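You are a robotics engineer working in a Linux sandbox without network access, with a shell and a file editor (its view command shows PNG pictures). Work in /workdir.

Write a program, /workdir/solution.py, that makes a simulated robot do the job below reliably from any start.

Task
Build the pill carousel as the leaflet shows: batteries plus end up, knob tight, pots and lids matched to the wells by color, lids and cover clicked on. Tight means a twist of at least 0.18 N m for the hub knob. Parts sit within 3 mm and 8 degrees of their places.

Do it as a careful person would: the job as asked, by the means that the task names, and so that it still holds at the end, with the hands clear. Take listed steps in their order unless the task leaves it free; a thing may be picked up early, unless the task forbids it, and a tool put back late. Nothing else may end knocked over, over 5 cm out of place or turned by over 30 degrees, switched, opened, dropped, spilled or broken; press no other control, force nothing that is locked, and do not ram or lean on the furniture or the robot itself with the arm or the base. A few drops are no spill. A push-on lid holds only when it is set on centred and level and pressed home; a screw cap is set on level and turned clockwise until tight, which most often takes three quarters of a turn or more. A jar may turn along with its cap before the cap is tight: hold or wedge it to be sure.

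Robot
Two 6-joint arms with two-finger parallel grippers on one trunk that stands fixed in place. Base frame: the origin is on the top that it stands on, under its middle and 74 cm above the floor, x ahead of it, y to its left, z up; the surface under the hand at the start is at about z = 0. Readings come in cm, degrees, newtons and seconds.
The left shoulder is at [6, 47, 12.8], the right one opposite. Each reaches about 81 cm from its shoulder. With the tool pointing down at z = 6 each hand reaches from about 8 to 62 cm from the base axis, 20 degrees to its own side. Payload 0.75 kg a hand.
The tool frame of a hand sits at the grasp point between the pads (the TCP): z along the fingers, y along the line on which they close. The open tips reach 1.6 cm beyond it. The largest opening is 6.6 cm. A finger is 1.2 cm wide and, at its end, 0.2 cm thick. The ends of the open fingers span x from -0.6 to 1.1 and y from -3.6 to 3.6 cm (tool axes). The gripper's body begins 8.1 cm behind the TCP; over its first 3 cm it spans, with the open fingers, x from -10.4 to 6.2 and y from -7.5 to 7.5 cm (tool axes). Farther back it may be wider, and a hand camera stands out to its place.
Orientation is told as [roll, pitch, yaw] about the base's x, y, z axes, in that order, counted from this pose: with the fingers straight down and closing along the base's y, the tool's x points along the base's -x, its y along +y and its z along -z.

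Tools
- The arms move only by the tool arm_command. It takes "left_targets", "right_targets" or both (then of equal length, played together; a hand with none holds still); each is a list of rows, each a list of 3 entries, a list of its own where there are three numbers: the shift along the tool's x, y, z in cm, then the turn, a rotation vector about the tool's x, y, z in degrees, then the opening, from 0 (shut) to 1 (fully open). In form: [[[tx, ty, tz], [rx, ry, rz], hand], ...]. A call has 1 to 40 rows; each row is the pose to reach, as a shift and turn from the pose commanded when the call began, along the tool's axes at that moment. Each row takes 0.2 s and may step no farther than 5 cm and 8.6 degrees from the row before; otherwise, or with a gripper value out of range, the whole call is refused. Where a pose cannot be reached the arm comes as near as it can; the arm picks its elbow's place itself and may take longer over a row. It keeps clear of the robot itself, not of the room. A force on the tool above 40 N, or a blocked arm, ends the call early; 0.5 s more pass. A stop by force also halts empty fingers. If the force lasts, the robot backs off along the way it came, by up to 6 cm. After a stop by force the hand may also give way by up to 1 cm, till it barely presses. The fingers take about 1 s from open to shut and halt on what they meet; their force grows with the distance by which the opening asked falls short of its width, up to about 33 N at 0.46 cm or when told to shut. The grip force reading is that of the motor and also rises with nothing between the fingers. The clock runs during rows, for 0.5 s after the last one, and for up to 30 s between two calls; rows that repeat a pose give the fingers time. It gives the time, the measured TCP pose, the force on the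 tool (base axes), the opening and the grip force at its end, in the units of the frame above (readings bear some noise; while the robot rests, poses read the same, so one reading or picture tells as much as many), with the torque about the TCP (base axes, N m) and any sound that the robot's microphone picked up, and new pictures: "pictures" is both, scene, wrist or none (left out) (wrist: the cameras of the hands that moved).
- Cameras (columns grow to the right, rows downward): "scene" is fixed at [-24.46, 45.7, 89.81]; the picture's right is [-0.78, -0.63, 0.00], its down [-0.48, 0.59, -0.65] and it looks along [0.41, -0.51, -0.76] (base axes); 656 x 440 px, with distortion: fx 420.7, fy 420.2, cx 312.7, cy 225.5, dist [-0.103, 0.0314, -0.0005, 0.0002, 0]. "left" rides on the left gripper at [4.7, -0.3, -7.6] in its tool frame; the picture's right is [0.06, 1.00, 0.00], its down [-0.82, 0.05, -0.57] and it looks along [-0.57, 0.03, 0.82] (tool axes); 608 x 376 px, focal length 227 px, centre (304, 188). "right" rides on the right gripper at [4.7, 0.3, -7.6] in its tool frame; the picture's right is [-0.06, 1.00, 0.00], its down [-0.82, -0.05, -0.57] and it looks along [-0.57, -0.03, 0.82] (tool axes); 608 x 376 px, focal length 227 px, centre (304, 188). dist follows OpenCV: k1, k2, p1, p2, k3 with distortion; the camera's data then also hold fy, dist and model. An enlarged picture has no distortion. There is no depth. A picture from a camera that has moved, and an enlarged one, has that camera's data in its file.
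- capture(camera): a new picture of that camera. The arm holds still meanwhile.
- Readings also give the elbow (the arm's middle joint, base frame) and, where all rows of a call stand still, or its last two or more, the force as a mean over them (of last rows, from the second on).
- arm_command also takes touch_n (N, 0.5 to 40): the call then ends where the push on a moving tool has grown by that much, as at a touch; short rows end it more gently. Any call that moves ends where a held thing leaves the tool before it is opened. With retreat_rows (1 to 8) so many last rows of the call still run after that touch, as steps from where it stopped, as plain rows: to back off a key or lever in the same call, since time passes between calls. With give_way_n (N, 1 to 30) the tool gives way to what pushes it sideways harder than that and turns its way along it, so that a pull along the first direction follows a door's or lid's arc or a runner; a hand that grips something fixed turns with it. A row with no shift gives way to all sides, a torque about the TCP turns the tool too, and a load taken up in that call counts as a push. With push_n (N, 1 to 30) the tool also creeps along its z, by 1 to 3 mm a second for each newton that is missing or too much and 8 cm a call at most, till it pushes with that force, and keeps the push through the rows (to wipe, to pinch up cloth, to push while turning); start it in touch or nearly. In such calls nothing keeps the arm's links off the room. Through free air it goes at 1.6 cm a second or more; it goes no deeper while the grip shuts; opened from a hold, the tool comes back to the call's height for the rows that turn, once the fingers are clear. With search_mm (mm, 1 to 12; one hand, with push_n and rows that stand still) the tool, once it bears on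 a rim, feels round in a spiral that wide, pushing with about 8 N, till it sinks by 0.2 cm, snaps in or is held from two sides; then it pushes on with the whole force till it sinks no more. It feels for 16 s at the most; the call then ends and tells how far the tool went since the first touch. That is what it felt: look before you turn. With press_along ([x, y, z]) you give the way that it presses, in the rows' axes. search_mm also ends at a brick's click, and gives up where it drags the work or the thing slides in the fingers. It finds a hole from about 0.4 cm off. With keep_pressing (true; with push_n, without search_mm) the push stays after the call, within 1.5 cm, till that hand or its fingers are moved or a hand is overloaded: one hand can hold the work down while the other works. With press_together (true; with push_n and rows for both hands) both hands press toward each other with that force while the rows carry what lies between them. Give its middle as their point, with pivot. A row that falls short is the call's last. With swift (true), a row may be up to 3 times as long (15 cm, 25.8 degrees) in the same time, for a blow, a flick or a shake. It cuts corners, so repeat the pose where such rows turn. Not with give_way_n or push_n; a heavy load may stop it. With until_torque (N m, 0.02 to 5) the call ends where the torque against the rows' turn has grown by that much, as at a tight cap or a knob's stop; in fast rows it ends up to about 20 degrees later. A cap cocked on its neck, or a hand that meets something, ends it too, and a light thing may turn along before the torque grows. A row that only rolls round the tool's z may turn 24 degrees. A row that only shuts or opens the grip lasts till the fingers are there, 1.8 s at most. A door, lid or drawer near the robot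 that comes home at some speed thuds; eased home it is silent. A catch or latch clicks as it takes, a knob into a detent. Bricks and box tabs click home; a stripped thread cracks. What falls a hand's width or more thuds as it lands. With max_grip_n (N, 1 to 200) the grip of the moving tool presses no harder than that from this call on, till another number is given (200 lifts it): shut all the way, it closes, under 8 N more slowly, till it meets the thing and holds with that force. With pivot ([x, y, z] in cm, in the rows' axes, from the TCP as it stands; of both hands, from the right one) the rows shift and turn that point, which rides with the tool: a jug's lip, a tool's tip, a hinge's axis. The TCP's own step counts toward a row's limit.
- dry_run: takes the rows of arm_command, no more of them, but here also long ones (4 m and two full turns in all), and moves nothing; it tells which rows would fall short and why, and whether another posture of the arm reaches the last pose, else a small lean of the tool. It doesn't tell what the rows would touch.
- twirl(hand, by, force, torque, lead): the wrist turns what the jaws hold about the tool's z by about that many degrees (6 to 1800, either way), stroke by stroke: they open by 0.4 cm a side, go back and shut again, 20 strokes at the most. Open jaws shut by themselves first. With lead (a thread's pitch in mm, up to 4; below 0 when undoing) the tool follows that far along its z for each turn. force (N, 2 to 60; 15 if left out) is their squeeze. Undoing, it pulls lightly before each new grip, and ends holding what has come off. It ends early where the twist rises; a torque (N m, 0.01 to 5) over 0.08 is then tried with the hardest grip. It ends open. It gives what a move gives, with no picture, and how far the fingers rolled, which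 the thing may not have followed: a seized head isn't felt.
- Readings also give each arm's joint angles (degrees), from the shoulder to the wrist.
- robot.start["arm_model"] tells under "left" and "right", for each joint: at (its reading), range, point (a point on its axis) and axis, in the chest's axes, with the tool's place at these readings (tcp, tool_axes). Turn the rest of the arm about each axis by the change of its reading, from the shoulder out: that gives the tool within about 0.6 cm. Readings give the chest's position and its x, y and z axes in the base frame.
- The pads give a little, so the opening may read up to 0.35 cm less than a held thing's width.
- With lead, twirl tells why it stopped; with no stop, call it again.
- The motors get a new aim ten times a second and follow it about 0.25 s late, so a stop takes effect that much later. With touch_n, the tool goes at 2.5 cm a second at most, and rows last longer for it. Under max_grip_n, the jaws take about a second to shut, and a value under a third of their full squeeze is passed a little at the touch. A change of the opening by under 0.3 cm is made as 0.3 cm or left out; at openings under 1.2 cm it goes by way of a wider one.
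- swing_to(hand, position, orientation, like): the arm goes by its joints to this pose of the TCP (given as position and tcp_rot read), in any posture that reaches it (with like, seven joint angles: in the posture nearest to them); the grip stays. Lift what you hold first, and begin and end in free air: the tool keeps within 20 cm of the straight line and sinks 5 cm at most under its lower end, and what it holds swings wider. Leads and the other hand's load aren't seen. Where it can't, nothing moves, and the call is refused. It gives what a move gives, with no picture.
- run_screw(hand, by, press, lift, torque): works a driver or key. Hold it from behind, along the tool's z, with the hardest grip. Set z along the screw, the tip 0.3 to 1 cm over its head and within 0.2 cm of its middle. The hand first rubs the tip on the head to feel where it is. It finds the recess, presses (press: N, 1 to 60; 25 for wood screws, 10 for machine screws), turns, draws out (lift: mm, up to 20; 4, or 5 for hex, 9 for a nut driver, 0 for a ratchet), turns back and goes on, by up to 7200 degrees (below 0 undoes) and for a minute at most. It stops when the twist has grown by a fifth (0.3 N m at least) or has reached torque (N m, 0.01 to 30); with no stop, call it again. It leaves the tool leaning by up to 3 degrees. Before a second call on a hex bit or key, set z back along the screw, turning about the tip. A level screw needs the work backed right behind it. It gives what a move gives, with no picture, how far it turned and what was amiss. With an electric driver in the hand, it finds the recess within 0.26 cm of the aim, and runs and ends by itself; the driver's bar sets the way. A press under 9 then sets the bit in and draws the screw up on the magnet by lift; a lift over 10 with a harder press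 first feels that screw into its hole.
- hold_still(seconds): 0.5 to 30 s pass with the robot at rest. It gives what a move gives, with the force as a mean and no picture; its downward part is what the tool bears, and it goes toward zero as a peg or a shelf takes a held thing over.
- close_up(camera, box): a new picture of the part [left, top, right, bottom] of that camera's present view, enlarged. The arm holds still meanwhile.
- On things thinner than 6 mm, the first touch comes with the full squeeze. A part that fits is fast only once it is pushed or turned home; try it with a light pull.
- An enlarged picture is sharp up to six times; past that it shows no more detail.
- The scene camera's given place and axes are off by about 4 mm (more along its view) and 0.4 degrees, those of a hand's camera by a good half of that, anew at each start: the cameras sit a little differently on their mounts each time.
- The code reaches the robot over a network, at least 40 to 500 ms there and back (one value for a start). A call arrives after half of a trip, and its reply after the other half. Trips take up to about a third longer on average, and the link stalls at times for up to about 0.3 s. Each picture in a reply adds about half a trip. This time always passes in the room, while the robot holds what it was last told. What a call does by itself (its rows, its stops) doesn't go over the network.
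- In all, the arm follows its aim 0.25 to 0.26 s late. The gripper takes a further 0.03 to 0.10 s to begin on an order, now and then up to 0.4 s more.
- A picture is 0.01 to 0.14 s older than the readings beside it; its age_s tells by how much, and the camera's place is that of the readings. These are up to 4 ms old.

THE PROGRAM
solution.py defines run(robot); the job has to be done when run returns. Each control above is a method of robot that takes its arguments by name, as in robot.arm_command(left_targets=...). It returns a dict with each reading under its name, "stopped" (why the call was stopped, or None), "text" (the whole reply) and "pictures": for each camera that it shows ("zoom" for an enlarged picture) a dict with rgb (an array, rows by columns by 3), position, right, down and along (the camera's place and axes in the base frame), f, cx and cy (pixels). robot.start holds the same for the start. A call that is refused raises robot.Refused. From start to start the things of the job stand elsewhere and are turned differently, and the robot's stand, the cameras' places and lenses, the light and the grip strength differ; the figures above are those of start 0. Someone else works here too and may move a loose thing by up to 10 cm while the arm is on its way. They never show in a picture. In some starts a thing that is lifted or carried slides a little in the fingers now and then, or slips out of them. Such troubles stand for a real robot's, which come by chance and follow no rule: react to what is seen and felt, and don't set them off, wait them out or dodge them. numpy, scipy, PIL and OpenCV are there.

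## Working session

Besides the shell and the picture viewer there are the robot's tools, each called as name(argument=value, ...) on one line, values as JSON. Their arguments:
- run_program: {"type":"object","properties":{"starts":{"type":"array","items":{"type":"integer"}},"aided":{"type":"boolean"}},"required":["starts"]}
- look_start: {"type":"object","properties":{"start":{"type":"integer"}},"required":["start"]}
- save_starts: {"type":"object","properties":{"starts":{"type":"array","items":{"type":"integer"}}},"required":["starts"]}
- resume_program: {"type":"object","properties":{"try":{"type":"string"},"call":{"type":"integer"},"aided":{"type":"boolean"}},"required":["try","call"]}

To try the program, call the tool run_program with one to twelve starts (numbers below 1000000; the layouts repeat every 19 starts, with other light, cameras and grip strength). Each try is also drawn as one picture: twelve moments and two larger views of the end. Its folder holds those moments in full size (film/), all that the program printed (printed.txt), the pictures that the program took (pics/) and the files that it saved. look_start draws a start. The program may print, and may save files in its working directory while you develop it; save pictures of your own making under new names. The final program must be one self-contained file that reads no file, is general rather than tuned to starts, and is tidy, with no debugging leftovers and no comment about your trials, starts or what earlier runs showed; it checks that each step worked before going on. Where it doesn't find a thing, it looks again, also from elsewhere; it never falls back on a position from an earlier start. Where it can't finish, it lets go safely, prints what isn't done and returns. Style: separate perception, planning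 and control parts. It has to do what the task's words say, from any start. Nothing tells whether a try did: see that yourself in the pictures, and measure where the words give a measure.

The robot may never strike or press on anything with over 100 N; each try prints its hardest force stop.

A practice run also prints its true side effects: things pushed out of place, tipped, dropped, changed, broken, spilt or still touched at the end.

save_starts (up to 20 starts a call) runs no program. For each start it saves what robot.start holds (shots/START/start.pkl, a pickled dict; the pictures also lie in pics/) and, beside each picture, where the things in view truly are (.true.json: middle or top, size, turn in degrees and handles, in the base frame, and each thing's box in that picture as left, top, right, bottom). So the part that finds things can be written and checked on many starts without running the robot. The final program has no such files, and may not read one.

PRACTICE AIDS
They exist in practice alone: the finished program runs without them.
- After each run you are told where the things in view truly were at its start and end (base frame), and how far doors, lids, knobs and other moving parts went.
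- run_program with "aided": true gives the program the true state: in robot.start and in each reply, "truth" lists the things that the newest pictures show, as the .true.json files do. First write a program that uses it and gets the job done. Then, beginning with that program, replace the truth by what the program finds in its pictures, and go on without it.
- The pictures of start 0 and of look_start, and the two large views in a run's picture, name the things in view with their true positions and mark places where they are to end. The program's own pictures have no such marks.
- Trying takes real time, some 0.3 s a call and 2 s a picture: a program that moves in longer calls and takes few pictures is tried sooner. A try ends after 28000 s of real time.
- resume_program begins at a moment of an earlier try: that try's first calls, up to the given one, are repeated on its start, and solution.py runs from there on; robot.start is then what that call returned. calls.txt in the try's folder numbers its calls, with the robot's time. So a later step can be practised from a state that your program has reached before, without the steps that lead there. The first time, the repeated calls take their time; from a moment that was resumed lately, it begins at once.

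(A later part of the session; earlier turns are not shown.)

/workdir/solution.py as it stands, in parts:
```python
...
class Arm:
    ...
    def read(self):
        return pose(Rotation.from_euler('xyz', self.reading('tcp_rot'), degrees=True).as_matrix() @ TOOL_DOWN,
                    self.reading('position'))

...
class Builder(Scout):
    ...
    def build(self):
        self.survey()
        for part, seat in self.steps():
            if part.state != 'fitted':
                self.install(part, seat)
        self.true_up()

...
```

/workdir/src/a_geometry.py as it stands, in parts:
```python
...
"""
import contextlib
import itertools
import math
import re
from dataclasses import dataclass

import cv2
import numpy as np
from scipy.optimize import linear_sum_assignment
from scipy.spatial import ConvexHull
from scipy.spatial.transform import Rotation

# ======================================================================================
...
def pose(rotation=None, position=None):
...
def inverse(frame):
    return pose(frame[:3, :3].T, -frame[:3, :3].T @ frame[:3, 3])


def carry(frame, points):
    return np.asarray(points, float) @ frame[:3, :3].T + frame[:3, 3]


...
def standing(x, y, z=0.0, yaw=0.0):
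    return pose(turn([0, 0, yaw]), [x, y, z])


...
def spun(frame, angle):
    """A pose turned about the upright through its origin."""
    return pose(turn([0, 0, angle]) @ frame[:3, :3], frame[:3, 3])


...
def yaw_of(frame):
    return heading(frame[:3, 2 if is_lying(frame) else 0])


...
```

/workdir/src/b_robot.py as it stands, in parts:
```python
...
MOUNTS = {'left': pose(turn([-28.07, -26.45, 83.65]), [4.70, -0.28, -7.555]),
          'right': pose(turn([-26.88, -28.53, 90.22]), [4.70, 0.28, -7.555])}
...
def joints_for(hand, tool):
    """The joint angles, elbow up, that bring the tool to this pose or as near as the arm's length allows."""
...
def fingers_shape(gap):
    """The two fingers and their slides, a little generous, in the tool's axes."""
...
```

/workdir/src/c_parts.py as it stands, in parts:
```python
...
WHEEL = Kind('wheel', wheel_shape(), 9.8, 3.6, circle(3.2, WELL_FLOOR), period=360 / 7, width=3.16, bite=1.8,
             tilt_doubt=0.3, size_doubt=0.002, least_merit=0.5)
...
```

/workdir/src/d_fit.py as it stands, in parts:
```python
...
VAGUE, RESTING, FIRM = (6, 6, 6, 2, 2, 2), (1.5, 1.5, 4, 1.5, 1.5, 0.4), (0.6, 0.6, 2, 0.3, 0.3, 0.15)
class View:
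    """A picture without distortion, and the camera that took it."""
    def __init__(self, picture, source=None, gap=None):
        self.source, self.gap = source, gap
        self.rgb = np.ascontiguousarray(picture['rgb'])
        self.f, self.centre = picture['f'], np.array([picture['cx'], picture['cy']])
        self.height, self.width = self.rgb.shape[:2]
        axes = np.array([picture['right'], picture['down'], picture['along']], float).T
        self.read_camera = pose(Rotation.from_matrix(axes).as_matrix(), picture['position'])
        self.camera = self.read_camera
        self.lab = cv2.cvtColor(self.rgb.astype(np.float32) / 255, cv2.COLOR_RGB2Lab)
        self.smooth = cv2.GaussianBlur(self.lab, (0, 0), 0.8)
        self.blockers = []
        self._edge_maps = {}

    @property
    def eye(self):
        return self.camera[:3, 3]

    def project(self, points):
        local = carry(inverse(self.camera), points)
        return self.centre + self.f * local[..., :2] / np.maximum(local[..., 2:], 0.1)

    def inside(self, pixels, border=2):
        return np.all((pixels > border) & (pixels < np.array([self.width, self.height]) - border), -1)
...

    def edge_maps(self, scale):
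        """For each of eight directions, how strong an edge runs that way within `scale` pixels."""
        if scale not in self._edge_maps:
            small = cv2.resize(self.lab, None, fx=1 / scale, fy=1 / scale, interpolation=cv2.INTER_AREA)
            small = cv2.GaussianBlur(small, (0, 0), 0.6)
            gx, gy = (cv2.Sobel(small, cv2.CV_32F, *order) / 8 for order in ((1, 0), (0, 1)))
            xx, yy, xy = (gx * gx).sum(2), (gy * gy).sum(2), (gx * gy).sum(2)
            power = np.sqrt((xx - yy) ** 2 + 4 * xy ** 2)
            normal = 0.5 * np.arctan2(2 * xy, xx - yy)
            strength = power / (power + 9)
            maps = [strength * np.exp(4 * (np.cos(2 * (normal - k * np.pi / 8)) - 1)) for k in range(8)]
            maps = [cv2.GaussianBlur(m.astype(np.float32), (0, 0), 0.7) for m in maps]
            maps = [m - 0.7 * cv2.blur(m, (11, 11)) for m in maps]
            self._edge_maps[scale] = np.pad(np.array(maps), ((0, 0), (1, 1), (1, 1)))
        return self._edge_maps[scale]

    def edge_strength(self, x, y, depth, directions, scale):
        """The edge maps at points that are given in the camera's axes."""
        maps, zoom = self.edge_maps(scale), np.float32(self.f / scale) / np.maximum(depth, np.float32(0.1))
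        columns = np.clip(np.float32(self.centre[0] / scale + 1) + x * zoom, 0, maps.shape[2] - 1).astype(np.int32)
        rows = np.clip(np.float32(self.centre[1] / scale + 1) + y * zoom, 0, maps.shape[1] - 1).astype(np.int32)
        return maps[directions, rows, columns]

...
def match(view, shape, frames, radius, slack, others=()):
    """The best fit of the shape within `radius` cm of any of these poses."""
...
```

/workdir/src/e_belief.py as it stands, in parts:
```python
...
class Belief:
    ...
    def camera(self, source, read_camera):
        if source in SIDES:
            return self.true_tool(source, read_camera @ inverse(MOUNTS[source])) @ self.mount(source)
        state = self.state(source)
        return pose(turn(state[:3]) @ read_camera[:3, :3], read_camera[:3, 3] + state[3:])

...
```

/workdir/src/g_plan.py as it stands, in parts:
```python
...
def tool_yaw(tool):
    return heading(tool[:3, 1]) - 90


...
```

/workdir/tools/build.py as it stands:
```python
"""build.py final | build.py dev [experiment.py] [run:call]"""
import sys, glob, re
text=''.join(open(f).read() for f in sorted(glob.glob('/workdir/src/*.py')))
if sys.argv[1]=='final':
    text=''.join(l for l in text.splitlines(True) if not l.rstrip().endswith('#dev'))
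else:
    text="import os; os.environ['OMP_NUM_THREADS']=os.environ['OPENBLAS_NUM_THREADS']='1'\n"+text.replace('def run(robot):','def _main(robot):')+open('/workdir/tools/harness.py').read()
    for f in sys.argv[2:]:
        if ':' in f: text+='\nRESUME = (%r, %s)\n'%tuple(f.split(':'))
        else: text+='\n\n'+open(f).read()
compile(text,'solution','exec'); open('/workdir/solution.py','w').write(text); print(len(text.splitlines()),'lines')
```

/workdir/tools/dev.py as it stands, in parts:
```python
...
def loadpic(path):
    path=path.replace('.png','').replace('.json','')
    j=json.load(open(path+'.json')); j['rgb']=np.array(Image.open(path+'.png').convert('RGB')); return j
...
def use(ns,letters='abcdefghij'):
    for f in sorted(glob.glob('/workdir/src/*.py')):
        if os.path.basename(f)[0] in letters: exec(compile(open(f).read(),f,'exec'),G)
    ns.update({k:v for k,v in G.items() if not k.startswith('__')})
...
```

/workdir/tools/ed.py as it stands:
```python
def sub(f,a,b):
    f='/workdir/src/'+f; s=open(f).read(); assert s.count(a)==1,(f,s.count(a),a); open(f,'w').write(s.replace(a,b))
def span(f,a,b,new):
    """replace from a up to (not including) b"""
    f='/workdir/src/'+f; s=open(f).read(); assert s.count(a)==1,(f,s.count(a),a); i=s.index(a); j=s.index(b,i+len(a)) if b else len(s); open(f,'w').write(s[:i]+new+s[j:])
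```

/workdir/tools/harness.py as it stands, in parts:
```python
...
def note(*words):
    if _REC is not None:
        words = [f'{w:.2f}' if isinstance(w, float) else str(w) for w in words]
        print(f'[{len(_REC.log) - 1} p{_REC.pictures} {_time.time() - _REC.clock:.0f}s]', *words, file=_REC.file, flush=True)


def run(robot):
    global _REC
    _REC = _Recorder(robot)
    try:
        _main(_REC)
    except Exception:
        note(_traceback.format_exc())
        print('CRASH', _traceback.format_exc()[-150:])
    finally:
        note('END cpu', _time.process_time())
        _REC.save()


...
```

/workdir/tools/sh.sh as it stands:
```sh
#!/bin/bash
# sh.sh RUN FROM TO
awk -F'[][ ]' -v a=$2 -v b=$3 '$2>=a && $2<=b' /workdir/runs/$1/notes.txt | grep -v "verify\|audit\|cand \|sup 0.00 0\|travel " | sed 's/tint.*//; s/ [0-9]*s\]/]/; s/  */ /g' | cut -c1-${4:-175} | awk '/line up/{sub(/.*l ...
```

View /workdir/view/a.png

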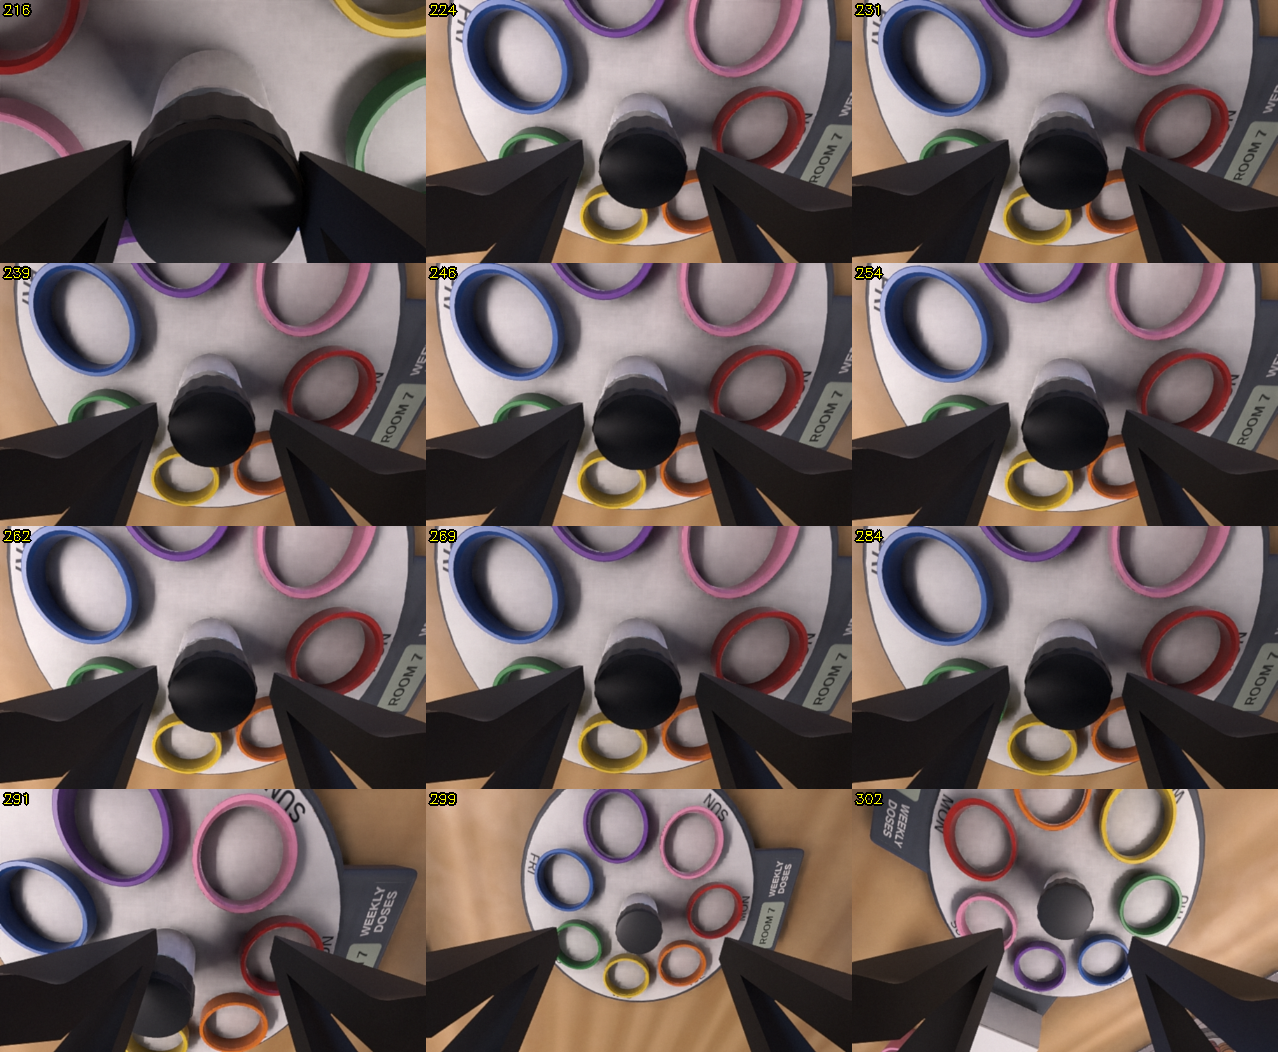

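```bash
cd /workdir/tools; cat > /tmp/p.py <<'E'
from dev import *
use(globals())
f=standing(32.2,11.3,2.4,-79)
for n in (214,216,224,231,239,246,254,262,269,284,291,299,302,318,324):
    v=View(loadpic(f'/workdir/runs/035_start144/pics/{n:03d}_zoom'),'left',4.6)
    T=v.camera@inverse(MOUNTS['left']); v.blockers=[(fingers_shape(4.6),T)]
    fit=match(v,WHEEL.shape,[spun(f,a) for a in (-16,-8,0,8,16)],4.0,VAGUE)
    print(n,'tcp',T[:3,3],'yaw',round(tool_yaw(T),1),'j',joints_for('left',T).round(1),'wheel',fit.pose[:3,3],round(yaw_of(fit.pose),1),round(fit.support,2), 'knob in tool',carry(inverse(T)@fit.pose,[0,0,5]))
E
PYTHONPATH=.:$PYTHONPATH python /tmp/p.py; cat k1.py
```

```text
214 tcp [32.26 11.49 10.82] yaw -48.6 j [53.5 19.6 86.4 -0.1 75.1  5. ] wheel [32.23 11.65  2.44] -78.6 0.29 knob in tool [-0.08  0.05  3.38]
216 tcp [32.31 11.51  9.65] yaw -48.6 j [53.5 19.5 88.8 -0.1 71.6  5. ] wheel [32.27 11.65  2.45] -78.5 0.29 knob in tool [-0.01  0.01  2.2 ]
224 tcp [32.42 11.47  9.07] yaw -258.9 j [ 53.5  20.5  88.5  -0.4  71.7 154.8] wheel [32.44 11.15  2.5 ] -78.5 0.56 knob in tool [0.37 0.05 1.56]
231 tcp [32.08 11.63  8.91] yaw -259.1 j [ 53.6  20.5  88.8  -0.1  72.1 154.6] wheel [32.29 11.37  2.52] -78.0 0.55 knob in tool [ 0.35 -0.16  1.38]
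239 tcp [32.01 11.76  9.02] yaw -258.7 j [ 53.6  19.9  89.5  -0.2  71.6 155. ] wheel [32.25 11.4   2.49] -77.8 0.57 knob in tool [ 0.46 -0.17  1.52]
246 tcp [31.92 11.86  8.8 ] yaw -259.1 j [ 53.6  19.9  89.9  -0.1  71.4 154.5] wheel [32.18 11.56  2.5 ] -77.3 0.57 knob in tool [ 0.4 -0.2  1.3]
254 tcp [32.   11.89  8.76] yaw -258.7 j [ 53.5  19.7  90.3  -0.1  70.7 154.9] wheel [32.15 11.64  2.5 ] -77.0 0.58 knob in tool [ 0.32 -0.1   1.26]
262 tcp [31.87 12.13  8.54] yaw -258.8 j [ 53.6  19.7  90.8  -0.3  70.7 154.8] wheel [32.08 11.76  2.49] -76.8 0.57 knob in tool [ 0.46 -0.13  1.04]
269 tcp [31.81 12.21  8.64] yaw -258.7 j [ 53.5  19.3  91.2  -0.2  70.5 154.9] wheel [32.04 11.84  2.5 ] -76.5 0.57 knob in tool [ 0.46 -0.15  1.13]
284 tcp [31.95 12.31  8.5 ] yaw -259.2 j [ 53.2  19.1  91.8  -0.   69.7 154. ] wheel [32.02 11.85  2.49] -76.6 0.57 knob in tool [0.5  0.02 1.  ]
291 tcp [30.25 10.39  8.22] yaw -261.3 j [ 56.   19.8  91.2   1.2  68.7 154.2] wheel [32.36 12.62  2.51] -77.7 0.56 knob in tool [-1.86 -2.45  0.65]
299 tcp [32.5  12.24 16.8 ] yaw -262.1 j [ 52.7  15.1  81.5   0.   82.6 150.6] wheel [32.24 14.01  2.52] -76.9 0.7 knob in tool [-1.87  0.07  9.26]
302 tcp [32.14 14.36 14.57] yaw -48.1 j [51.4 13.4 88.3 -0.2 79.3  3.4] wheel [32.03 14.56  2.51] -77.0 0.66 knob in tool [0.   0.02 7.07]
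318 tcp [  6.37 -18.65   9.86] yaw 84.7 j [ 90.5  64.4  11.3  -2.8 106.9 174.5] wheel [32.2 11.3  2.4] -95.0 0.0 knob in tool [-32.02 -22.8    5.03]
324 tcp [15.78 -0.07  5.57] yaw 69.1 j [ 79.7  30.   80.   -3.6  71.  150. ] wheel [32.2 11.3  2.4] -95.0 0.0 knob in tool [-16.53 -11.35  -0.61]
import pickle,re,glob,sys
for d in sorted(sum((glob.glob(f'/workdir/runs/{p}*') for p in sys.argv[1:]),[])):
    log=pickle.load(open(d+'/log.pkl','rb'))
    ks=[i for i,(n,a,r) in enumerate(log) if 'until_torque' in a]
    if not ks: continue
    h='left' if 'left_targets' in log[ks[0]][1] else 'right'
    g=lambda i,k:log[i][2].get(h+'_'+k)
    print('==',d.split('/')[-1],h,'grip',g(ks[0]-1,'finger_force'),'first',g(ks[0]-1,'position'))
    print('   strokes z',[g(i,'position')[2] for i in ks]); print('   gap',[g(i,'finger_gap') for i in ks],'Fz',[g(i,'contact_force')[2] for i in ks],'Tz',[g(i,'ft_torque')[2] for i in ks])
    k=next(i for i in ks if log[i][2].get('stopped'))
    print('   total turn',round(sum(abs(g(i,'joint angles')[-1]-g(i-1,'joint angles')[-1]) for i in ks if i<=k)))
    print('   after',[(g(i,'ft_torque')[2],g(i,'joint angles')[-1],g(i,'contact_force')[2],g(i,'position')[2],g(i,'finger_gap')) for i in range(k,k+14) if g(i,'position') and g(i,'position')[2]<10])
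```

```bash
cd /workdir/tools; cat > /tmp/e.py <<'E'
from ed import *
sub('a_geometry.py','''import contextlib
import itertools
import math
import re
from dataclasses import dataclass

import cv2
''','''import contextlib
import functools
import itertools
import math
import os
import re
from dataclasses import dataclass

os.environ['OMP_NUM_THREADS'] = os.environ['OPENBLAS_NUM_THREADS'] = '1'  # the matrices are too small for more

import cv2
''')
sub('d_fit.py','''        self.lab = cv2.cvtColor(self.rgb.astype(np.float32) / 255, cv2.COLOR_RGB2Lab)
        self.smooth = cv2.GaussianBlur(self.lab, (0, 0), 0.8)
        self.blockers = []
        self._edge_maps = {}
''','''        self.blockers = []

    @property
    @functools.lru_cache(maxsize=1)
    def lab(self):
        return cv2.cvtColor(self.rgb.astype(np.float32) / 255, cv2.COLOR_RGB2Lab)

    @property
    @functools.lru_cache(maxsize=1)
    def smooth(self):
        return cv2.GaussianBlur(self.lab, (0, 0), 0.8)
''')
span('d_fit.py','    def edge_maps(self','    def edge_strength','''    @functools.lru_cache(maxsize=5)
    def edge_maps(self, scale):
        """For each of eight directions, how strong an edge runs that way within `scale` pixels."""
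        small = cv2.resize(self.lab, None, fx=1 / scale, fy=1 / scale, interpolation=cv2.INTER_AREA)
        small = cv2.GaussianBlur(small, (0, 0), 0.6)
        gx, gy = (cv2.Sobel(small, cv2.CV_32F, *order) / 8 for order in ((1, 0), (0, 1)))
        xx, yy, xy = (gx * gx).sum(2), (gy * gy).sum(2), (gx * gy).sum(2)
        power = np.sqrt((xx - yy) ** 2 + 4 * xy ** 2)
        normal = 0.5 * np.arctan2(2 * xy, xx - yy)
        strength = power / (power + 9)
        maps = [strength * np.exp(4 * (np.cos(2 * (normal - k * np.pi / 8)) - 1)) for k in range(8)]
        maps = [cv2.GaussianBlur(m.astype(np.float32), (0, 0), 0.7) for m in maps]
        maps = [m - 0.7 * cv2.blur(m, (11, 11)) for m in maps]
        return np.pad(np.array(maps), ((0, 0), (1, 1), (1, 1)))

''')
s=open('/workdir/tools/harness.py').read()
s=s.replace("note('END cpu', _time.process_time())","note('END cpu', _time.process_time(), 'peak MB', __import__('resource').getrusage(0).ru_maxrss // 1024)")
open('/workdir/tools/harness.py','w').write(s)
s=open('/workdir/tools/build.py').read()
s=s.replace('''"import os; os.environ['OMP_NUM_THREADS']=os.environ['OPENBLAS_NUM_THREADS']='1'\\n"+''','')
open('/workdir/tools/build.py','w').write(s)
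E
PYTHONPATH=.:$PYTHONPATH python /tmp/e.py; cd ..; python tools/build.py dev; head -3 solution.py; cd tools; python k1.py 032 034 | cut -c1-420
```

```text
2328 lines
"""Builds the pill carousel: batteries, cover, bushing, wheel and knob, then the pots and their lids by colour.

Perception fits the parts' edges to the pictures and learns the arms' errors along with the parts' places.
== 032_start100 right grip 24.8 first [35.87, -8.59, 8.8]
   strokes z [8.74, 8.64, 8.6, 8.51, 8.42, 8.27, 8.0, 8.21]
   gap [3.15, 3.27, 3.19, 3.23, 3.27, 3.19, 3.31, 3.15] Fz [-0.1, -0.4, 0.1, 0.2, 0.2, 0.0, -2.5, 1.2] Tz [0.13, 0.17, 0.1, 0.17, 0.15, 0.11, 0.14, -0.37]
   total turn 2149
   after [(-0.37, 16.8, 1.2, 8.21, 3.15), (0.27, 16.8, 2.4, 8.21, 3.15), (0.4, 17.8, 3.6, 8.21, 3.15), (0.4, 19.9, -0.2, 8.21, 3.15), (0.56, 22.0, -0.3, 8.21, 3.15), (0.1, 22.1, 0.2, 8.21, 4.64), (0.0, -4.0, 0.2, 9.62, 5.55), (-0.03, -4.0, 0.4, 9.62, 5.55), (-0.03, -2.2, -2.8, 5.4, 5.55), (0.1, -2.2, -1.4, 3.38, 5.55), (0.05, -2.1, 0.0, 3.39, 3.69)]
== 032_start110 left grip 29.7 first [29.75, 13.32, 8.95]
   strokes z [8.88, 8.87, 8.55, 8.8, 8.47, 8.27, 8.48, 8.19]
   gap [3.16, 3.31, 3.19, 3.3, 3.21, 3.28, 3.24, 3.19] Fz [-0.5, -0.2, -0.8, 1.6, 0.0, 0.0, 1.1, 0.3] Tz [0.1, 0.15, 0.13, 0.15, 0.2, 0.15, 0.12, -0.44]
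   total turn 2152
   after [(-0.44, -35.6, 0.3, 8.19, 3.19), (0.0, -35.2, -0.1, 8.19, 3.15), (0.43, -36.1, 3.9, 8.19, 3.15), (0.47, -38.0, 2.6, 8.19, 3.15), (0.48, -40.0, 1.9, 8.19, 3.15), (0.16, -40.9, -0.1, 8.19, 4.64)]
== 032_start113 left grip 32.6 first [29.97, -2.65, 8.84]
   strokes z [8.78, 8.9, 8.69, 8.36, 8.25, 8.52, 8.42, 7.76]
   gap [3.24, 3.17, 3.31, 3.19, 3.24, 3.26, 3.19, 3.31] Fz [-2.6, -1.6, 0.1, -0.2, 0.2, -2.0, -0.5, -0.3] Tz [0.14, 0.13, 0.14, 0.18, 0.13, 0.11, 0.13, -0.28]
   total turn 2149
   after [(-0.28, -11.6, -0.3, 7.76, 3.31), (0.25, -11.3, 0.8, 7.76, 3.29), (0.35, -13.1, 0.3, 7.75, 3.29), (0.42, -14.7, 0.5, 7.75, 3.29), (0.43, -16.8, -0.4, 7.75, 3.29), (0.44, -18.7, 0.7, 7.76, 3.29), (0.52, -21.0, 0.4, 7.76, 3.29), (0.05, -21.5, 2.4, 7.77, 4.58)]
== 032_start121 right grip 32.8 first [34.7, -3.04, 9.1]
   strokes z [8.98, 9.01, 8.85, 8.85, 8.59, 8.55, 8.44, 8.49]
   gap [3.23, 3.26, 3.18, 3.31, 3.17, 3.22, 3.23, 3.2] Fz [1.2, 0.0, 0.1, 1.0, -0.2, 0.1, 0.0, 2.0] Tz [0.1, 0.1, 0.08, 0.09, 0.1, 0.08, 0.07, -0.28]
   total turn 2176
   after [(-0.28, 46.7, 2.0, 8.49, 3.2), (0.09, 46.3, 3.4, 8.48, 3.14), (0.53, 47.6, -1.1, 8.48, 3.15), (0.61, 49.7, 0.1, 8.48, 3.15), (0.09, 50.5, -0.2, 8.46, 4.65), (-0.05, -3.0, -1.1, 9.87, 5.55), (0.0, -3.0, -0.1, 9.87, 5.55), (-0.03, -0.2, 0.9, 5.9, 5.55), (-0.05, 0.0, -1.4, 3.74, 5.55), (-0.03, -0.4, -0.4, 3.75, 3.68), (0.06, 3.3, -2.1, 5.48, 3.68)]
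== 032_start140 right grip 32.8 first [34.77, -2.95, 8.69]
   strokes z [8.58, 8.53, 8.46, 8.28, 8.3, 8.18, 8.16, 7.9]
   gap [3.17, 3.31, 3.16, 3.28, 3.22, 3.23, 3.29, 3.16] Fz [1.1, 0.3, -0.5, -0.8, 0.0, 0.0, 0.0, 1.5] Tz [0.14, 0.08, 0.1, 0.15, 0.11, 0.09, 0.12, -0.24]
   total turn 2154
   after [(-0.24, 24.4, 1.5, 7.9, 3.16), (0.19, 23.8, -0.6, 7.91, 3.14), (0.33, 25.2, 0.4, 7.91, 3.14), (0.39, 27.3, 0.0, 7.91, 3.14), (0.42, 29.3, -0.1, 7.91, 3.14), (0.45, 31.1, -0.2, 7.91, 3.14), (0.5, 33.1, 0.2, 7.91, 3.13), (0.08, 34.0, -1.1, 7.91, 4.64), (-0.05, -0.7, -0.6, 5.72, 5.54)]
== 032_start26 right grip 32.9 first [34.72, -3.09, 8.73]
   strokes z [8.67, 8.65, 8.55, 8.53, 8.34, 8.3, 8.21, 8.19]
   gap [3.23, 3.25, 3.18, 3.3, 3.16, 3.26, 3.21, 3.17] Fz [-0.3, -0.6, 1.5, -0.5, 0.0, 0.5, 0.3, -0.4] Tz [0.12, 0.11, 0.1, 0.1, 0.09, 0.09, 0.14, -0.37]
   total turn 2170
   after [(-0.37, 39.2, -0.4, 8.19, 3.17), (-0.03, 39.0, 1.5, 8.19, 3.15), (0.35, 40.0, 0.4, 8.19, 3.15), (0.51, 42.3, 0.3, 8.19, 3.15), (0.51, 43.9, 0.4, 8.19, 3.15), (0.09, 44.8, 0.5, 8.18, 4.65), (-0.11, -3.7, -2.8, 9.87, 5.55), (-0.01, -3.8, -1.1, 9.85, 5.55), (0.04, -0.4, -0.5, 5.82, 5.55), (-0.1, -0.6, -2.9, 3.65, 5.55), (-0.02, -0.6, -0.1, 3.65, 3.69)]
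== 034_start111 left grip 27.3 first [29.34, 15.41, 8.85]
   strokes z [8.76, 8.85, 8.58, 8.51, 8.47, 8.35, 8.19, 8.19]
   gap [3.18, 3.3, 3.18, 3.3, 3.21, 3.3, 3.24, 3.21] Fz [1.6, 0.6, -0.7, -0.1, -0.2, -0.2, 0.6, -0.8] Tz [0.09, 0.13, 0.18, 0.1, 0.1, 0.13, 0.11, -0.45]
   total turn 2161
   after [(-0.45, -40.9, -0.8, 8.19, 3.21), (0.0, -40.6, 2.9, 8.19, 3.15), (0.42, -41.7, -0.2, 8.19, 3.15), (0.49, -43.5, 0.0, 8.19, 3.15), (0.63, -45.5, 0.1, 8.19, 3.15), (-0.03, -45.6, -0.1, 8.19, 4.65)]
== 034_start19 left grip 32.9 first [25.78, 3.9, 9.05]
   strokes z [9.01, 8.87, 8.89, 8.66, 8.62, 8.54, 8.46, 8.41]
   gap [3.2, 3.29, 3.17, 3.29, 3.2, 3.29, 3.26, 3.24] Fz [2.8, -0.4, -0.7, -0.3, -1.0, 0.3, -0.1, 2.0] Tz [0.1, 0.14, 0.12, 0.14, 0.15, 0.14, 0.12, -0.23]
   total turn 2170
   after [(-0.23, -39.2, 2.0, 8.41, 3.24), (0.01, -38.8, 0.5, 8.41, 3.19), (0.47, -39.9, 2.0, 8.41, 3.19), (0.52, -42.1, 4.4, 8.41, 3.19), (0.08, -42.9, -0.3, 8.42, 4.59)]
== 034_start27 right grip 32.4 first [34.2, -10.93, 8.76]
   strokes z [8.71, 8.58, 8.53, 8.47, 8.37, 8.25, 8.13, 8.09]
   gap [3.15, 3.31, 3.15, 3.23, 3.23, 3.19, 3.31, 3.15] Fz [4.5, 0.6, -0.6, 0.4, 0.5, -0.4, 0.2, 2.6] Tz [0.13, 0.12, 0.08, 0.11, 0.1, 0.08, 0.09, -0.3]
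   total turn 2148
   after [(-0.3, 25.4, 2.6, 8.09, 3.15), (0.15, 25.2, 2.4, 8.09, 3.15), (0.32, 27.0, 1.1, 8.09, 3.15), (0.32, 28.8, 1.2, 8.09, 3.15), (0.33, 30.7, 2.5, 8.09, 3.15), (0.39, 32.5, 1.1, 8.09, 3.15), (0.43, 34.7, 2.1, 8.09, 3.15), (0.44, 36.5, 2.3, 8.09, 3.15), (0.49, 38.6, 3.3, 8.09, 3.15), (0.54, 40.5, -0.2, 8.09, 3.15), (0.15, 41.2, -0.2, 8.08, 4.64), (-0.05, 0.8, 0.4, 9.54, 5.55), (-0.07, 0.8, -0.6, 9.54, 5.55)]
== 034_start30 left grip 26.6 first [32.43, 11.3, 9.13]
   strokes z [9.05, 9.06, 8.89, 8.81, 8.68, 8.6, 8.43, 8.37]
   gap [3.28, 3.24, 3.24, 3.31, 3.2, 3.31, 3.2, 3.24] Fz [8.2, 0.2, 0.8, -0.1, 0.4, 0.0, 0.5, 1.0] Tz [0.16, 0.13, 0.13, 0.14, 0.16, 0.1, 0.08, -0.26]
   total turn 2170
   after [(-0.26, -36.2, 1.0, 8.37, 3.24), (0.18, -36.0, 0.4, 8.37, 3.2), (0.47, -37.3, 1.3, 8.37, 3.2), (0.53, -38.8, 0.1, 8.37, 3.2), (0.13, -40.0, 0.2, 8.37, 4.56)]
```

run_program(starts=[144,148,142,147])

```text
start 144: the program ran to its end; ended at 1482 s after 722 calls; force stops 0; side effects: none; picture: runs/036_start144/film.png
truly, at the start (base frame, cm): carousel base middle [31.4, 7.8, 3.5], turned -79.0 degrees; battery middle [24.0, 59.2, 2.5], turned -108.0 degrees; pill pot middle [23.7, -12.5, 1.7], turned 113.0 degrees; pill pot middle [17.1, -33.2, 1.7], turned -1.0 degrees; pill pot middle [26.9, -30.7, 1.7], turned -75.0 degrees; pill pot middle [7.0, -20.3, 1.7], turned -60.0 degrees; pill pot middle [29.8, -24.4, 1.7], turned -99.0 degrees; pill pot middle [15.2, -23.6, 1.7], turned -29.0 degrees; pill pot middle [31.2, -13.0, 1.7], turned 162.0 degrees; brass bushing middle [34.3, 28.0, 1.9], turned 62.0 degrees; day wheel middle [49.4, 41.1, 1.8], turned -177.0 degrees; pill pot lid middle [35.0, -36.2, 0.6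], turned 85.0 degrees; pill pot lid middle [55.6, -20.5, 0.6], turned -105.0 degrees; pill pot lid middle [41.0, -11.8, 0.6], turned -88.0 degrees; pill pot lid middle [38.5, -29.4, 0.6], turned -79.0 degrees; pill pot lid middle [47.9, -16.0, 0.6], turned 3.0 degrees
truly, at the end (base frame, cm): carousel base middle [31.0, 8.7, 3.5], turned -77.0 degrees; pill pot middle [25.6, 10.7, 4.5], turned 125.0 degrees; pill pot middle [26.9, 16.1, 4.5], turned 70.0 degrees; pill pot middle [31.9, 18.5, 4.5], turned -33.0 degrees; pill pot middle [36.9, 15.9, 4.5], turned -18.0 degrees; pill pot middle [38.2, 10.5, 4.5], turned -87.0 degrees; pill pot middle [34.6, 6.3, 4.5], turned -4.0 degrees; pill pot middle [29.0, 6.2, 4.5], turned -170.0 degrees; brass bushing middle [31.8, 12.1, 4.3], turned 45.0 degrees; day wheel middle [31.9, 12.0, 4.2], turned -78.0 degrees; pill pot lid middle [25.6, 10.7, 5.9], turned 113.0 degrees; pill pot lid middle [26.9, 16.1, 5.9], turned -169.0 degrees; pill pot lid middle [31.9, 18.5, 5.9], turned 13.0 degrees; pill pot lid middle [36.9, 15.9, 5.9], turned -6.0 degrees; pill pot lid middle [38.2, 10.5, 5.9], turned 15.0 degrees; pill pot lid middle [34.6, 6.3, 5.9], turned 112.0 degrees
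Setback with the knob: the knob is not where it was.
The carousel is built.

start 148: the program ran to its end; ended at 1301 s after 659 calls; force stops 0; side effects: none; picture: runs/036_start148/film.png
truly, at the start (base frame, cm): carousel base middle [28.2, 9.4, 3.5], turned -90.0 degrees; battery middle [15.6, 56.1, 2.5], turned 102.0 degrees; battery middle [10.5, 33.9, 2.5], turned 132.0 degrees; pill pot middle [11.2, -4.5, 1.7], turned 140.0 degrees; pill pot middle [10.7, -27.0, 1.7], turned -7.0 degrees; pill pot middle [27.4, -26.0, 1.7], turned -75.0 degrees; pill pot middle [8.1, -19.6, 1.7], turned 64.0 degrees; pill pot middle [22.2, -12.5, 1.7], turned -67.0 degrees; pill pot middle [15.2, -12.3, 1.7], turned -2.0 degrees; pill pot middle [30.6, -14.0, 1.7], turned -11.0 degrees; brass bushing middle [12.5, 26.9, 1.9], turned -78.0 degrees; day wheel middle [35.2, 40.2, 1.8], turned -69.0 degrees; pill pot lid middle [52.0, -15.9, 0.6], turned -126.0 degrees; pill pot lid middle [40.3, -9.8, 0.6], turned -92.0 degrees; pill pot lid middle [38.4, -27.0, 0.6], turned -77.0 degrees; pill pot lid middle [48.7, 3.8, 0.6], turned -1.0 degrees
truly, at the end (base frame, cm): carousel base middle [28.1, 9.6, 3.5], turned -89.0 degrees; pill pot middle [23.3, 12.6, 4.5], turned 81.0 degrees; pill pot middle [25.6, 17.6, 4.5], turned 40.0 degrees; pill pot middle [31.0, 19.0, 4.5], turned -44.0 degrees; pill pot middle [35.3, 15.7, 4.5], turned 95.0 degrees; pill pot middle [35.5, 10.1, 4.5], turned 84.0 degrees; pill pot middle [31.2, 6.5, 4.5], turned 30.0 degrees; pill pot middle [25.8, 7.5, 4.5], turned 6.0 degrees; day wheel middle [29.7, 12.7, 4.2], turned -89.0 degrees; pill pot lid middle [23.3, 12.6, 5.9], turned 31.0 degrees;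 pill pot lid middle [25.6, 17.6, 5.9], turned -5.0 degrees; pill pot lid middle [31.0, 19.0, 5.9], turned -1.0 degrees; pill pot lid middle [35.3, 15.7, 5.9], turned -14.0 degrees; pill pot lid middle [35.5, 10.1, 5.9], turned -76.0 degrees; pill pot lid middle [31.2, 6.5, 5.9], turned -92.0 degrees; pill pot lid middle [25.8, 7.5, 5.9], turned 13.0 degrees
The carousel is built.

start 142: the program ran to its end; ended at 1378 s after 676 calls; force stops 0; side effects: none; picture: runs/036_start142/film.png
truly, at the start (base frame, cm): carousel base middle [32.5, 5.9, 3.5], turned -90.0 degrees; battery middle [22.5, 34.2, 2.5], turned 6.0 degrees; battery middle [7.8, 33.6, 2.5], turned 84.0 degrees; pill pot middle [14.5, -13.5, 1.7], turned -111.0 degrees; pill pot middle [19.3, -40.2, 1.7], turned -44.0 degrees; pill pot middle [31.5, -29.2, 1.7], turned 170.0 degrees; pill pot middle [14.3, -26.2, 1.7], turned -111.0 degrees; pill pot middle [20.8, -13.8, 1.7], turned -70.0 degrees; pill pot middle [28.3, -21.6, 1.7], turned -85.0 degrees; pill pot middle [31.3, -12.0, 1.7], turned -112.0 degrees; brass bushing middle [36.5, 52.4, 1.9], turned -1.0 degrees; day wheel middle [40.3, 34.2, 1.8], turned -79.0 degrees; pill pot lid middle [33.5, -45.3, 0.6], turned 161.0 degrees; pill pot lid middle [45.6, -26.0, 0.6], turned -89.0 degrees; pill pot lid middle [46.4, -12.7, 0.6], turned 47.0 degrees; pill pot lid middle [39.0, -33.4, 0.6], turned -73.0 degrees
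truly, at the end (base frame, cm): carousel base middle [32.5, 6.0, 3.5], turned -90.0 degrees; pill pot middle [27.5, 9.2, 4.5], turned -129.0 degrees; pill pot middle [39.7, 11.8, 4.5], turned -34.0 degrees; pill pot middle [39.6, 6.2, 4.5], turned -70.0 degrees; pill pot middle [35.2, 2.7, 4.5], turned -57.0 degrees; pill pot middle [29.8, 4.0, 4.5], turned -97.0 degrees; brass bushing middle [34.0, 9.1, 4.3], turned -74.0 degrees; day wheel middle [33.9, 9.1, 4.2], turned -91.0 degrees; pill pot lid middle [27.5, 9.2, 5.9], turned -139.0 degrees; pill pot lid middle [30.0, 14.1, 5.9], turned 0.0 degrees; pill pot lid middle [35.3, 15.3, 5.9], turned 77.0 degrees; pill pot lid middle [39.6, 11.8, 6.1], turned 2.0 degrees; pill pot lid middle [39.6, 6.2, 5.9], turned 7.0 degrees; pill pot lid middle [35.2, 2.7, 5.9], turned 42.0 degrees; pill pot lid middle [29.8, 4.0, 5.9], turned 15.0 degrees; battery cover middle [34.0, -4.5, 5.7], turned 90.0 degrees
The carousel is built.

start 147: the program ran to its end; ended at 1316 s after 683 calls; force stops 0; side effects: none; picture: runs/036_start147/film.png
truly, at the start (base frame, cm): carousel base middle [29.9, 5.8, 3.5], turned -90.0 degrees; battery middle [22.2, 50.5, 2.5], turned -150.0 degrees; battery middle [45.0, 58.6, 2.5], turned -163.0 degrees; pill pot middle [10.2, -4.4, 1.7], turned 109.0 degrees; pill pot middle [23.6, -38.1, 1.7], turned 170.0 degrees; pill pot middle [26.2, -31.2, 1.7], turned -91.0 degrees; pill pot middle [6.7, -18.6, 1.7], turned -30.0 degrees; pill pot middle [28.3, -20.4, 1.7], turned -65.0 degrees; pill pot middle [15.1, -20.4, 1.7], turned -161.0 degrees; pill pot middle [21.3, -12.6, 1.7], turned 166.0 degrees; brass bushing middle [17.1, 26.7, 1.9], turned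 -146.0 degrees; day wheel middle [40.8, 33.4, 1.8], turned -78.0 degrees; pill pot lid middle [42.1, -37.2, 0.6], turned 169.0 degrees; pill pot lid middle [54.6, -21.4, 0.6], turned -94.0 degrees; pill pot lid middle [37.3, -13.7, 0.6], turned -115.0 degrees; pill pot lid middle [33.4, -31.9, 0.6], turned -85.0 degrees
truly, at the end (base frame, cm): carousel base middle [29.9, 5.8, 3.5], turned -90.0 degrees; battery middle [29.6, -4.7, 4.9], turned 122.0 degrees; pill pot middle [25.1, 8.8, 4.5], turned 32.0 degrees; pill pot middle [27.5, 13.9, 4.5], turned -101.0 degrees; pill pot middle [32.9, 15.1, 4.5], turned -59.0 degrees; pill pot middle [37.3, 11.7, 4.5], turned 1.0 degrees; pill pot middle [37.3, 6.2, 4.5], turned -34.0 degrees; pill pot middle [33.0, 2.6, 4.5], turned -114.0 degrees; pill pot middle [27.6, 3.8, 4.5], turned 180.0 degrees; day wheel middle [31.5, 8.8, 4.2], turned -90.0 degrees; pill pot lid middle [25.1, 8.8, 5.9], turned -130.0 degrees; pill pot lid middle [27.5, 13.9, 5.9], turned 13.0 degrees; pill pot lid middle [32.9, 15.1, 5.9], turned -68.0 degrees; pill pot lid middle [37.3, 11.7, 5.9], turned -8.0 degrees; pill pot lid middle [37.3, 6.2, 5.9], turned -100.0 degrees; pill pot lid middle [33.0, 2.6, 5.9], turned -7.0 degrees
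Setback with the knob: the fingers missed the knob.
The carousel is built.
```

```bash
cd /workdir/tools; grep -h "END cpu\|MOUNT" ../runs/036_*/notes.txt | cut -c1-160; grep CHECKPOINT ../runs/036_start144/notes.txt | sed -n 6,9p; n=$(grep "knob down" ../runs/036_start144/notes.txt | head -1 | awk '{print $5}'); ./sh.sh 036_start144 $((n-12)) $((n+62)) 190; python k1.py 036 | cut -c1-420
```

```text
[51 p23 80s] MOUNT right [-0.06 -0.02 -0.01  0.11  0.03 -0.01] [0.16 0.16 0.2  0.06 0.07 0.16]
[59 p26 97s] MOUNT left [-0.04 -0.06  0.01 -0.08  0.01  0.03] [0.11 0.13 0.2  0.06 0.05 0.1 ]
[676 p131 1459s] END cpu 115.68 peak MB 233
[51 p23 74s] MOUNT right [-0.05 -0.08 -0.   -0.12 -0.03  0.03] [0.17 0.18 0.2  0.08 0.09 0.16]
[59 p26 90s] MOUNT left [-0.11 -0.23  0.01 -0.24 -0.03 -0.05] [0.11 0.13 0.2  0.05 0.05 0.12]
[722 p139 1551s] END cpu 131.69 peak MB 238
[51 p23 71s] MOUNT right [ 0.03 -0.1   0.01 -0.05 -0.15 -0.01] [0.16 0.16 0.2  0.06 0.07 0.16]
[59 p26 85s] MOUNT left [ 0.07 -0.05 -0.01  0.13  0.03 -0.2 ] [0.12 0.13 0.2  0.06 0.05 0.1 ]
[683 p135 1417s] END cpu 122.60 peak MB 237
[51 p23 70s] MOUNT right [-0.07 -0.09 -0.01 -0.09  0.07  0.05] [0.17 0.18 0.2  0.08 0.09 0.16]
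[59 p26 86s] MOUNT left [-0.    0.03 -0.01 -0.38 -0.    0.51] [0.1  0.12 0.2  0.05 0.05 0.08]
[659 p131 1400s] END cpu 123.42 peak MB 239
[173 p48 356s] CHECKPOINT 173 knob
[192 p53 397s] CHECKPOINT 192 knob down
[249 p60 603s] CHECKPOINT 249 green pot
[285 p66 679s] CHECKPOINT 285 yellow pot
[180 p50] found knob [22.58 44.31 -0. ] sup 0.64 [324. 0.07 0.29]
[180 p50] MOVE knob left cost 1.16 lean -0.00 twist -5.79 4.07 play 0.90 0.90 stop None
[182 p51] observe knob left sup 0.55 96 miss [-0.02 -0. -0.03] [-0.01 -0.02 -0. ] sur 0.13 now [22.56 44.31 -0.01] 
[184 p51] slide off [ 0.05 0.01 -0. ] F [1.5, 0.3, -0.6]
      LU  0 [0.05 0.01]
[185 p51] slide off [-0.04 0.03 -0.01] F [1.8, 2.0, 0.1]
[186 p51] gripped knob gap 3.29 33.20 off [-0.04 0.04 0. ]
[188 p52] in hand knob sup 0.48 197 firm pos [-0.09 0.07 2.1 ] moved [-0.03 0.07 -0.01] [0.07 0.38 0.01] 
[188 p52] observe wheel left sup 0.51 640 miss [ 0. -0.01 -0.11] [ 0. 0.52 -0.2 ] sur 2.68 now [ 0.17 0.06 -0.15] 
[189 p52] slide off [ 0.09 0.2 -0.12] F [0.9, -0.1, -1.2]
[190 p53] in hand knob sup 0.52 226 firm pos [-0.07 0.06 2.06] moved [-0.02 0.06 -0.03] [0.3 0.62 0. ] 
[190 p53] observe wheel left sup 0.56 409 miss [-0. -0.01 -0.07] [1.16 0.14 0.36] sur 2.83 now [0.17 0.06 0. ] 
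      LU  0 [0.08 0.23] 1 [0.02 0.06]
[192 p53] dip moved [ 0.05 -0.42 -0.22 0.03 -0.06 0.14]
[192 p53] ENTRY knob 0.55 -0.12 [32.51 11.29 6.88] F [1.8, -1.2, 1.3] stretch 47.07 
[192 p53] CHECKPOINT 192 knob down
[193 p53] press 2 z [32.51 11.29 6.88] F [0.1, -1.0, 5.1] 
[194 p53] stroke z [32.4 11.19 6.82] [0.01, 0.13, 0.15] 3.30
[198 p54] observe wheel left sup 0.64 1196 miss [-0.07 0.02 -0.03] [-0.05 -0.27 0.02] sur 1.06 now [0.17 0.06 0.02] 
[199 p54] slide off [-0.05 0.06 0. ] F [-1.2, 2.2, -1.1]
[201 p54] stroke z [32.12 11.49 6.75] [0.08, -0.16, 0.15] 3.18
[205 p55] observe wheel left sup 0.63 1183 miss [-0.11 0.19 -0.01] [-0.02 -0.23 0.67] sur 1.25 now [0.17 0.06 0.49] 
[206 p55] slide off [0.01 0. 0.09] F [1.3, -2.4, -1.1]
[208 p55] stroke z [32.2 11.45 6.76] [0.0, 0.17, 0.19] 3.30
[212 p56] observe wheel left sup 0.64 1189 miss [-0.02 0.06 -0.02] [-0.02 -0.18 0.17] sur 0.71 now [0.17 0.06 0.61] 
[213 p56] slide off [-0.1 0.06 0.04] F [-3.6, 5.6, -2.1]
[215 p56] stroke z [32.16 11.52 6.59] [-0.12, 0.13, 0.19] 3.21
[219 p57] observe wheel left sup 0.63 1183 miss [-0.01 0.03 -0.01] [-0.03 -0.16 0.16] sur 0.61 now [0.17 0.06 0.72] 
[220 p57] slide off [-0.01 0.04 -0. ] F [-1.9, 1.7, -1.3]
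[222 p57] stroke z [31.95 11.74 6.42] [0.0, -0.14, 0.1] 3.29
[226 p58] observe wheel left sup 0.63 1200 miss [-0.11 0.17 -0.02] [-0.03 -0.16 0.46] sur 1.13 now [0.17 0.05 1.04] 
[227 p58] slide off [-0.02 -0.09 0.13] F [-0.3, -1.8, -0.5]
[229 p58] stroke z [32.07 11.71 6.5 ] [-0.07, 0.16, 0.13] 3.25
[233 p59] observe wheel left sup 0.63 1204 miss [-0.03 0.05 -0.01] [-0.01 -0.13 0.15] sur 0.50 now [0.17 0.05 1.14] 
[234 p59] slide off [-0.1 0.06 -0.06] F [-0.6, -1.5, -0.9]
[236 p59] stroke z [31.71 12.11 6.18] [0.19, -0.05, 0.15] 3.23
[240 p60] observe wheel left sup 0.62 1213 miss [-0.17 0.28 0. ] [-0.02 -0.13 0.8 ] sur 1.40 now [0.17 0.05 1.7 ] 
[241 p60] slide off [ 0.06 -0.02 0.06] F [3.2, -3.1, -0.9]
[243 p60] STOPPED stopped in row 12 (left hand): the torque grew by the amount asked; the commanded pose is now the measured one
[245 p60] nip [0.08, -0.11, 0.44] 1.89 3.17 
[246 p60] nip [0.1, -0.13, 0.47] 1.76 3.17 
[247 p60] nip [-0.09, 0.09, 0.58] 2.08 3.17 
[247 p60] HOME knob [-0.47 0.82 0.18]
[249 p60] slide off [-0.05 -0.08 -0.02] F [-1.6, 0.2, -0.5]
[249 p60] CHECKPOINT 249 green pot
[249 p60] MOVE green pot right cost 3.29 lean -0.00 twist 1.20 -2.38 play 0.90 0.90 stop [16.5 -1.5]
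[253 p61] observe green pot right sup 0.87 139 miss [ 0.32 -0.08 -0.05] [-0.01 0.45 -0. ] sur 0.65 now [ 6.86 -20.2 0.12] 
== 036_start142 left grip 27.8 first [34.37, 9.33, 9.05]
   strokes z [8.97, 8.79, 8.76, 8.83, 8.66, 8.58, 8.41, 8.36]
   gap [3.31, 3.2, 3.24, 3.28, 3.2, 3.31, 3.17, 3.2] Fz [2.5, -1.6, 0.1, -0.3, 0.4, -0.8, 0.3, 0.8] Tz [0.12, 0.23, 0.19, 0.19, 0.19, 0.17, 0.17, -0.32]
   total turn 2155
   after [(-0.32, -31.6, 0.8, 8.36, 3.2), (0.05, -31.5, 3.1, 8.35, 3.17), (0.28, -33.0, 0.0, 8.36, 3.17), (0.26, -35.1, 1.0, 8.36, 3.17), (0.35, -37.2, 0.7, 8.36, 3.17), (0.39, -38.7, 1.8, 8.36, 3.17), (0.44, -41.1, 0.6, 8.35, 3.17), (0.46, -42.5, 0.8, 8.36, 3.17), (0.35, -44.9, 1.2, 8.37, 3.17), (0.51, -46.3, 2.6, 8.36, 3.17), (0.47, -48.6, 0.0, 8.37, 3.17), (0.13, -49.4, 0.6, 8.37, 4.64)]
== 036_start144 left grip 32.7 first [32.32, 11.48, 9.1]
   strokes z [9.04, 8.97, 8.97, 8.8, 8.63, 8.7, 8.39, 8.43]
   gap [3.3, 3.18, 3.3, 3.21, 3.29, 3.25, 3.23, 3.19] Fz [4.1, -0.3, -0.3, 0.7, -0.2, 0.4, 0.9, 2.2] Tz [0.15, 0.15, 0.19, 0.19, 0.1, 0.13, 0.15, -0.38]
   total turn 2172
   after [(-0.38, -39.6, 2.2, 8.43, 3.19), (-0.03, -39.4, 0.3, 8.43, 3.17), (0.44, -40.8, 0.1, 8.43, 3.17), (0.47, -42.8, 0.0, 8.43, 3.17), (0.58, -44.5, 0.3, 8.43, 3.17), (0.14, -45.5, 0.0, 8.45, 4.67)]
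== 036_start147 left grip 32.5 first [31.3, 8.76, 8.81]
   strokes z [8.76, 8.67, 8.65, 8.56, 8.34, 8.31, 8.14, 8.14]
   gap [3.31, 3.2, 3.24, 3.24, 3.2, 3.31, 3.16, 3.16] Fz [4.6, -0.4, 0.8, 0.2, 0.9, 0.3, 0.2, -0.2] Tz [0.05, 0.16, 0.16, 0.14, 0.12, 0.14, 0.13, -0.38]
   total turn 2168
   after [(-0.38, -48.0, -0.2, 8.14, 3.16), (0.19, -48.0, 1.3, 8.14, 3.16), (0.48, -49.5, 0.4, 8.14, 3.16), (0.45, -51.2, -0.2, 8.14, 3.16), (0.51, -53.4, 0.4, 8.14, 3.16), (0.1, -54.1, 0.1, 8.14, 4.64)]
== 036_start148 left grip 32.7 first [29.84, 13.13, 8.96]
   strokes z [8.91, 8.87, 8.79, 8.52, 8.58, 8.36, 8.31, 8.28]
   gap [3.17, 3.3, 3.18, 3.3, 3.23, 3.26, 3.23, 3.18] Fz [5.2, 0.6, -0.6, 0.1, -0.1, 1.3, -0.2, -0.9] Tz [0.13, 0.14, 0.15, 0.19, 0.16, 0.14, 0.12, -0.36]
   total turn 2152
   after [(-0.36, -34.5, -0.9, 8.28, 3.18), (0.23, -34.2, 0.0, 8.28, 3.14), (0.39, -35.4, 1.1, 8.28, 3.14), (0.5, -37.9, 3.9, 8.28, 3.14), (0.49, -39.6, 1.7, 8.28, 3.14), (0.11, -40.7, -1.5, 8.31, 4.64)]
```

```bash
cd /workdir/tools; grep -n "MISHAP" ../runs/036_start147/notes.txt; n=$(grep MISHAP ../runs/036_start147/notes.txt | head -1 | sed 's/^\[\([0-9]*\).*/\1/'); ./sh.sh 036_start147 $((n-8)) $((n+14)) 190
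```

```text
329:[188 p51 374s] MISHAP the fingers missed the knob 
[180 p49] slide off [-0.01 -0.04 0.17] F [4.6, -5.9, 2.6]
[181 p50] observe base left sup 0.72 195 miss [-0.01 0.02 0.11] [ 0.14 -0.09 -1.19] sur 1.40 now [ 31.53 9. -89.7 ] 
[181 p50] seated wheel sup 0.70 1648 True [ 0.04 0.04 -0.08] 0.14
[181 p50] FITTED wheel [-0.02 0.05 0. ] 0.18
[181 p50] CHECKPOINT 181 knob
[181 p50] MOVE knob left cost 0.03 lean -0.00 twist 1.13 -3.56 play 0.90 0.90 stop None
[184 p51] observe knob left sup 0.68 95 miss [ 0.03 0.01 -0.05] [0.23 0.15 0.01] sur 0.27 now [24.08 36.11 0.03] 
[186 p51] slide off [0.03 0.05 0. ] F [0.8, 1.4, -2.1]
      LU  0 [0.03 0.05]
[187 p51] slide off [ 0.08 -0.05 0.01] F [3.5, -3.1, -2.4]
[188 p51] gripped knob gap 0.00 25.00 off [ 0.05 -0.03 0.01]
[188 p51] MISHAP the fingers missed the knob 
[190 p51] slide off [-0.04 -0. -0. ] F [1.0, -0.8, 0.2]
[190 p51] SEARCH knob [24.08 36.11]
[193 p52] found knob [18.63 41.24 0.01] sup 0.67 [246. 0.11 0.19]
[193 p52] MOVE knob left cost 7.57 lean -20.00 twist -5.30 0.00 play 0.90 0.90 stop [25.5 36. ]
[195 p53] observe knob left sup 0.71 53 miss [-0.05 0.04 0.24] [-0.03 0.08 0. ] sur 0.90 now [18.6 41.27 0.03] 
[197 p53] slide off [ 0.07 -0.05 0.04] F [0.7, -1.1, -0.5]
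      LU  0 [ 0.05 -0.04]
[198 p53] slide off [ 0.06 -0.03 0.05] F [-0.1, -0.9, 1.1]
[199 p53] gripped knob gap 3.28 33.00 off [ 0.03 -0.03 0.06]
[202 p54] in hand knob sup 0.61 147 firm pos [-0.08 -0. 1.96] moved [ 0.07 -0. -0. ] [-0.04 -0.13 -0.01] 
```

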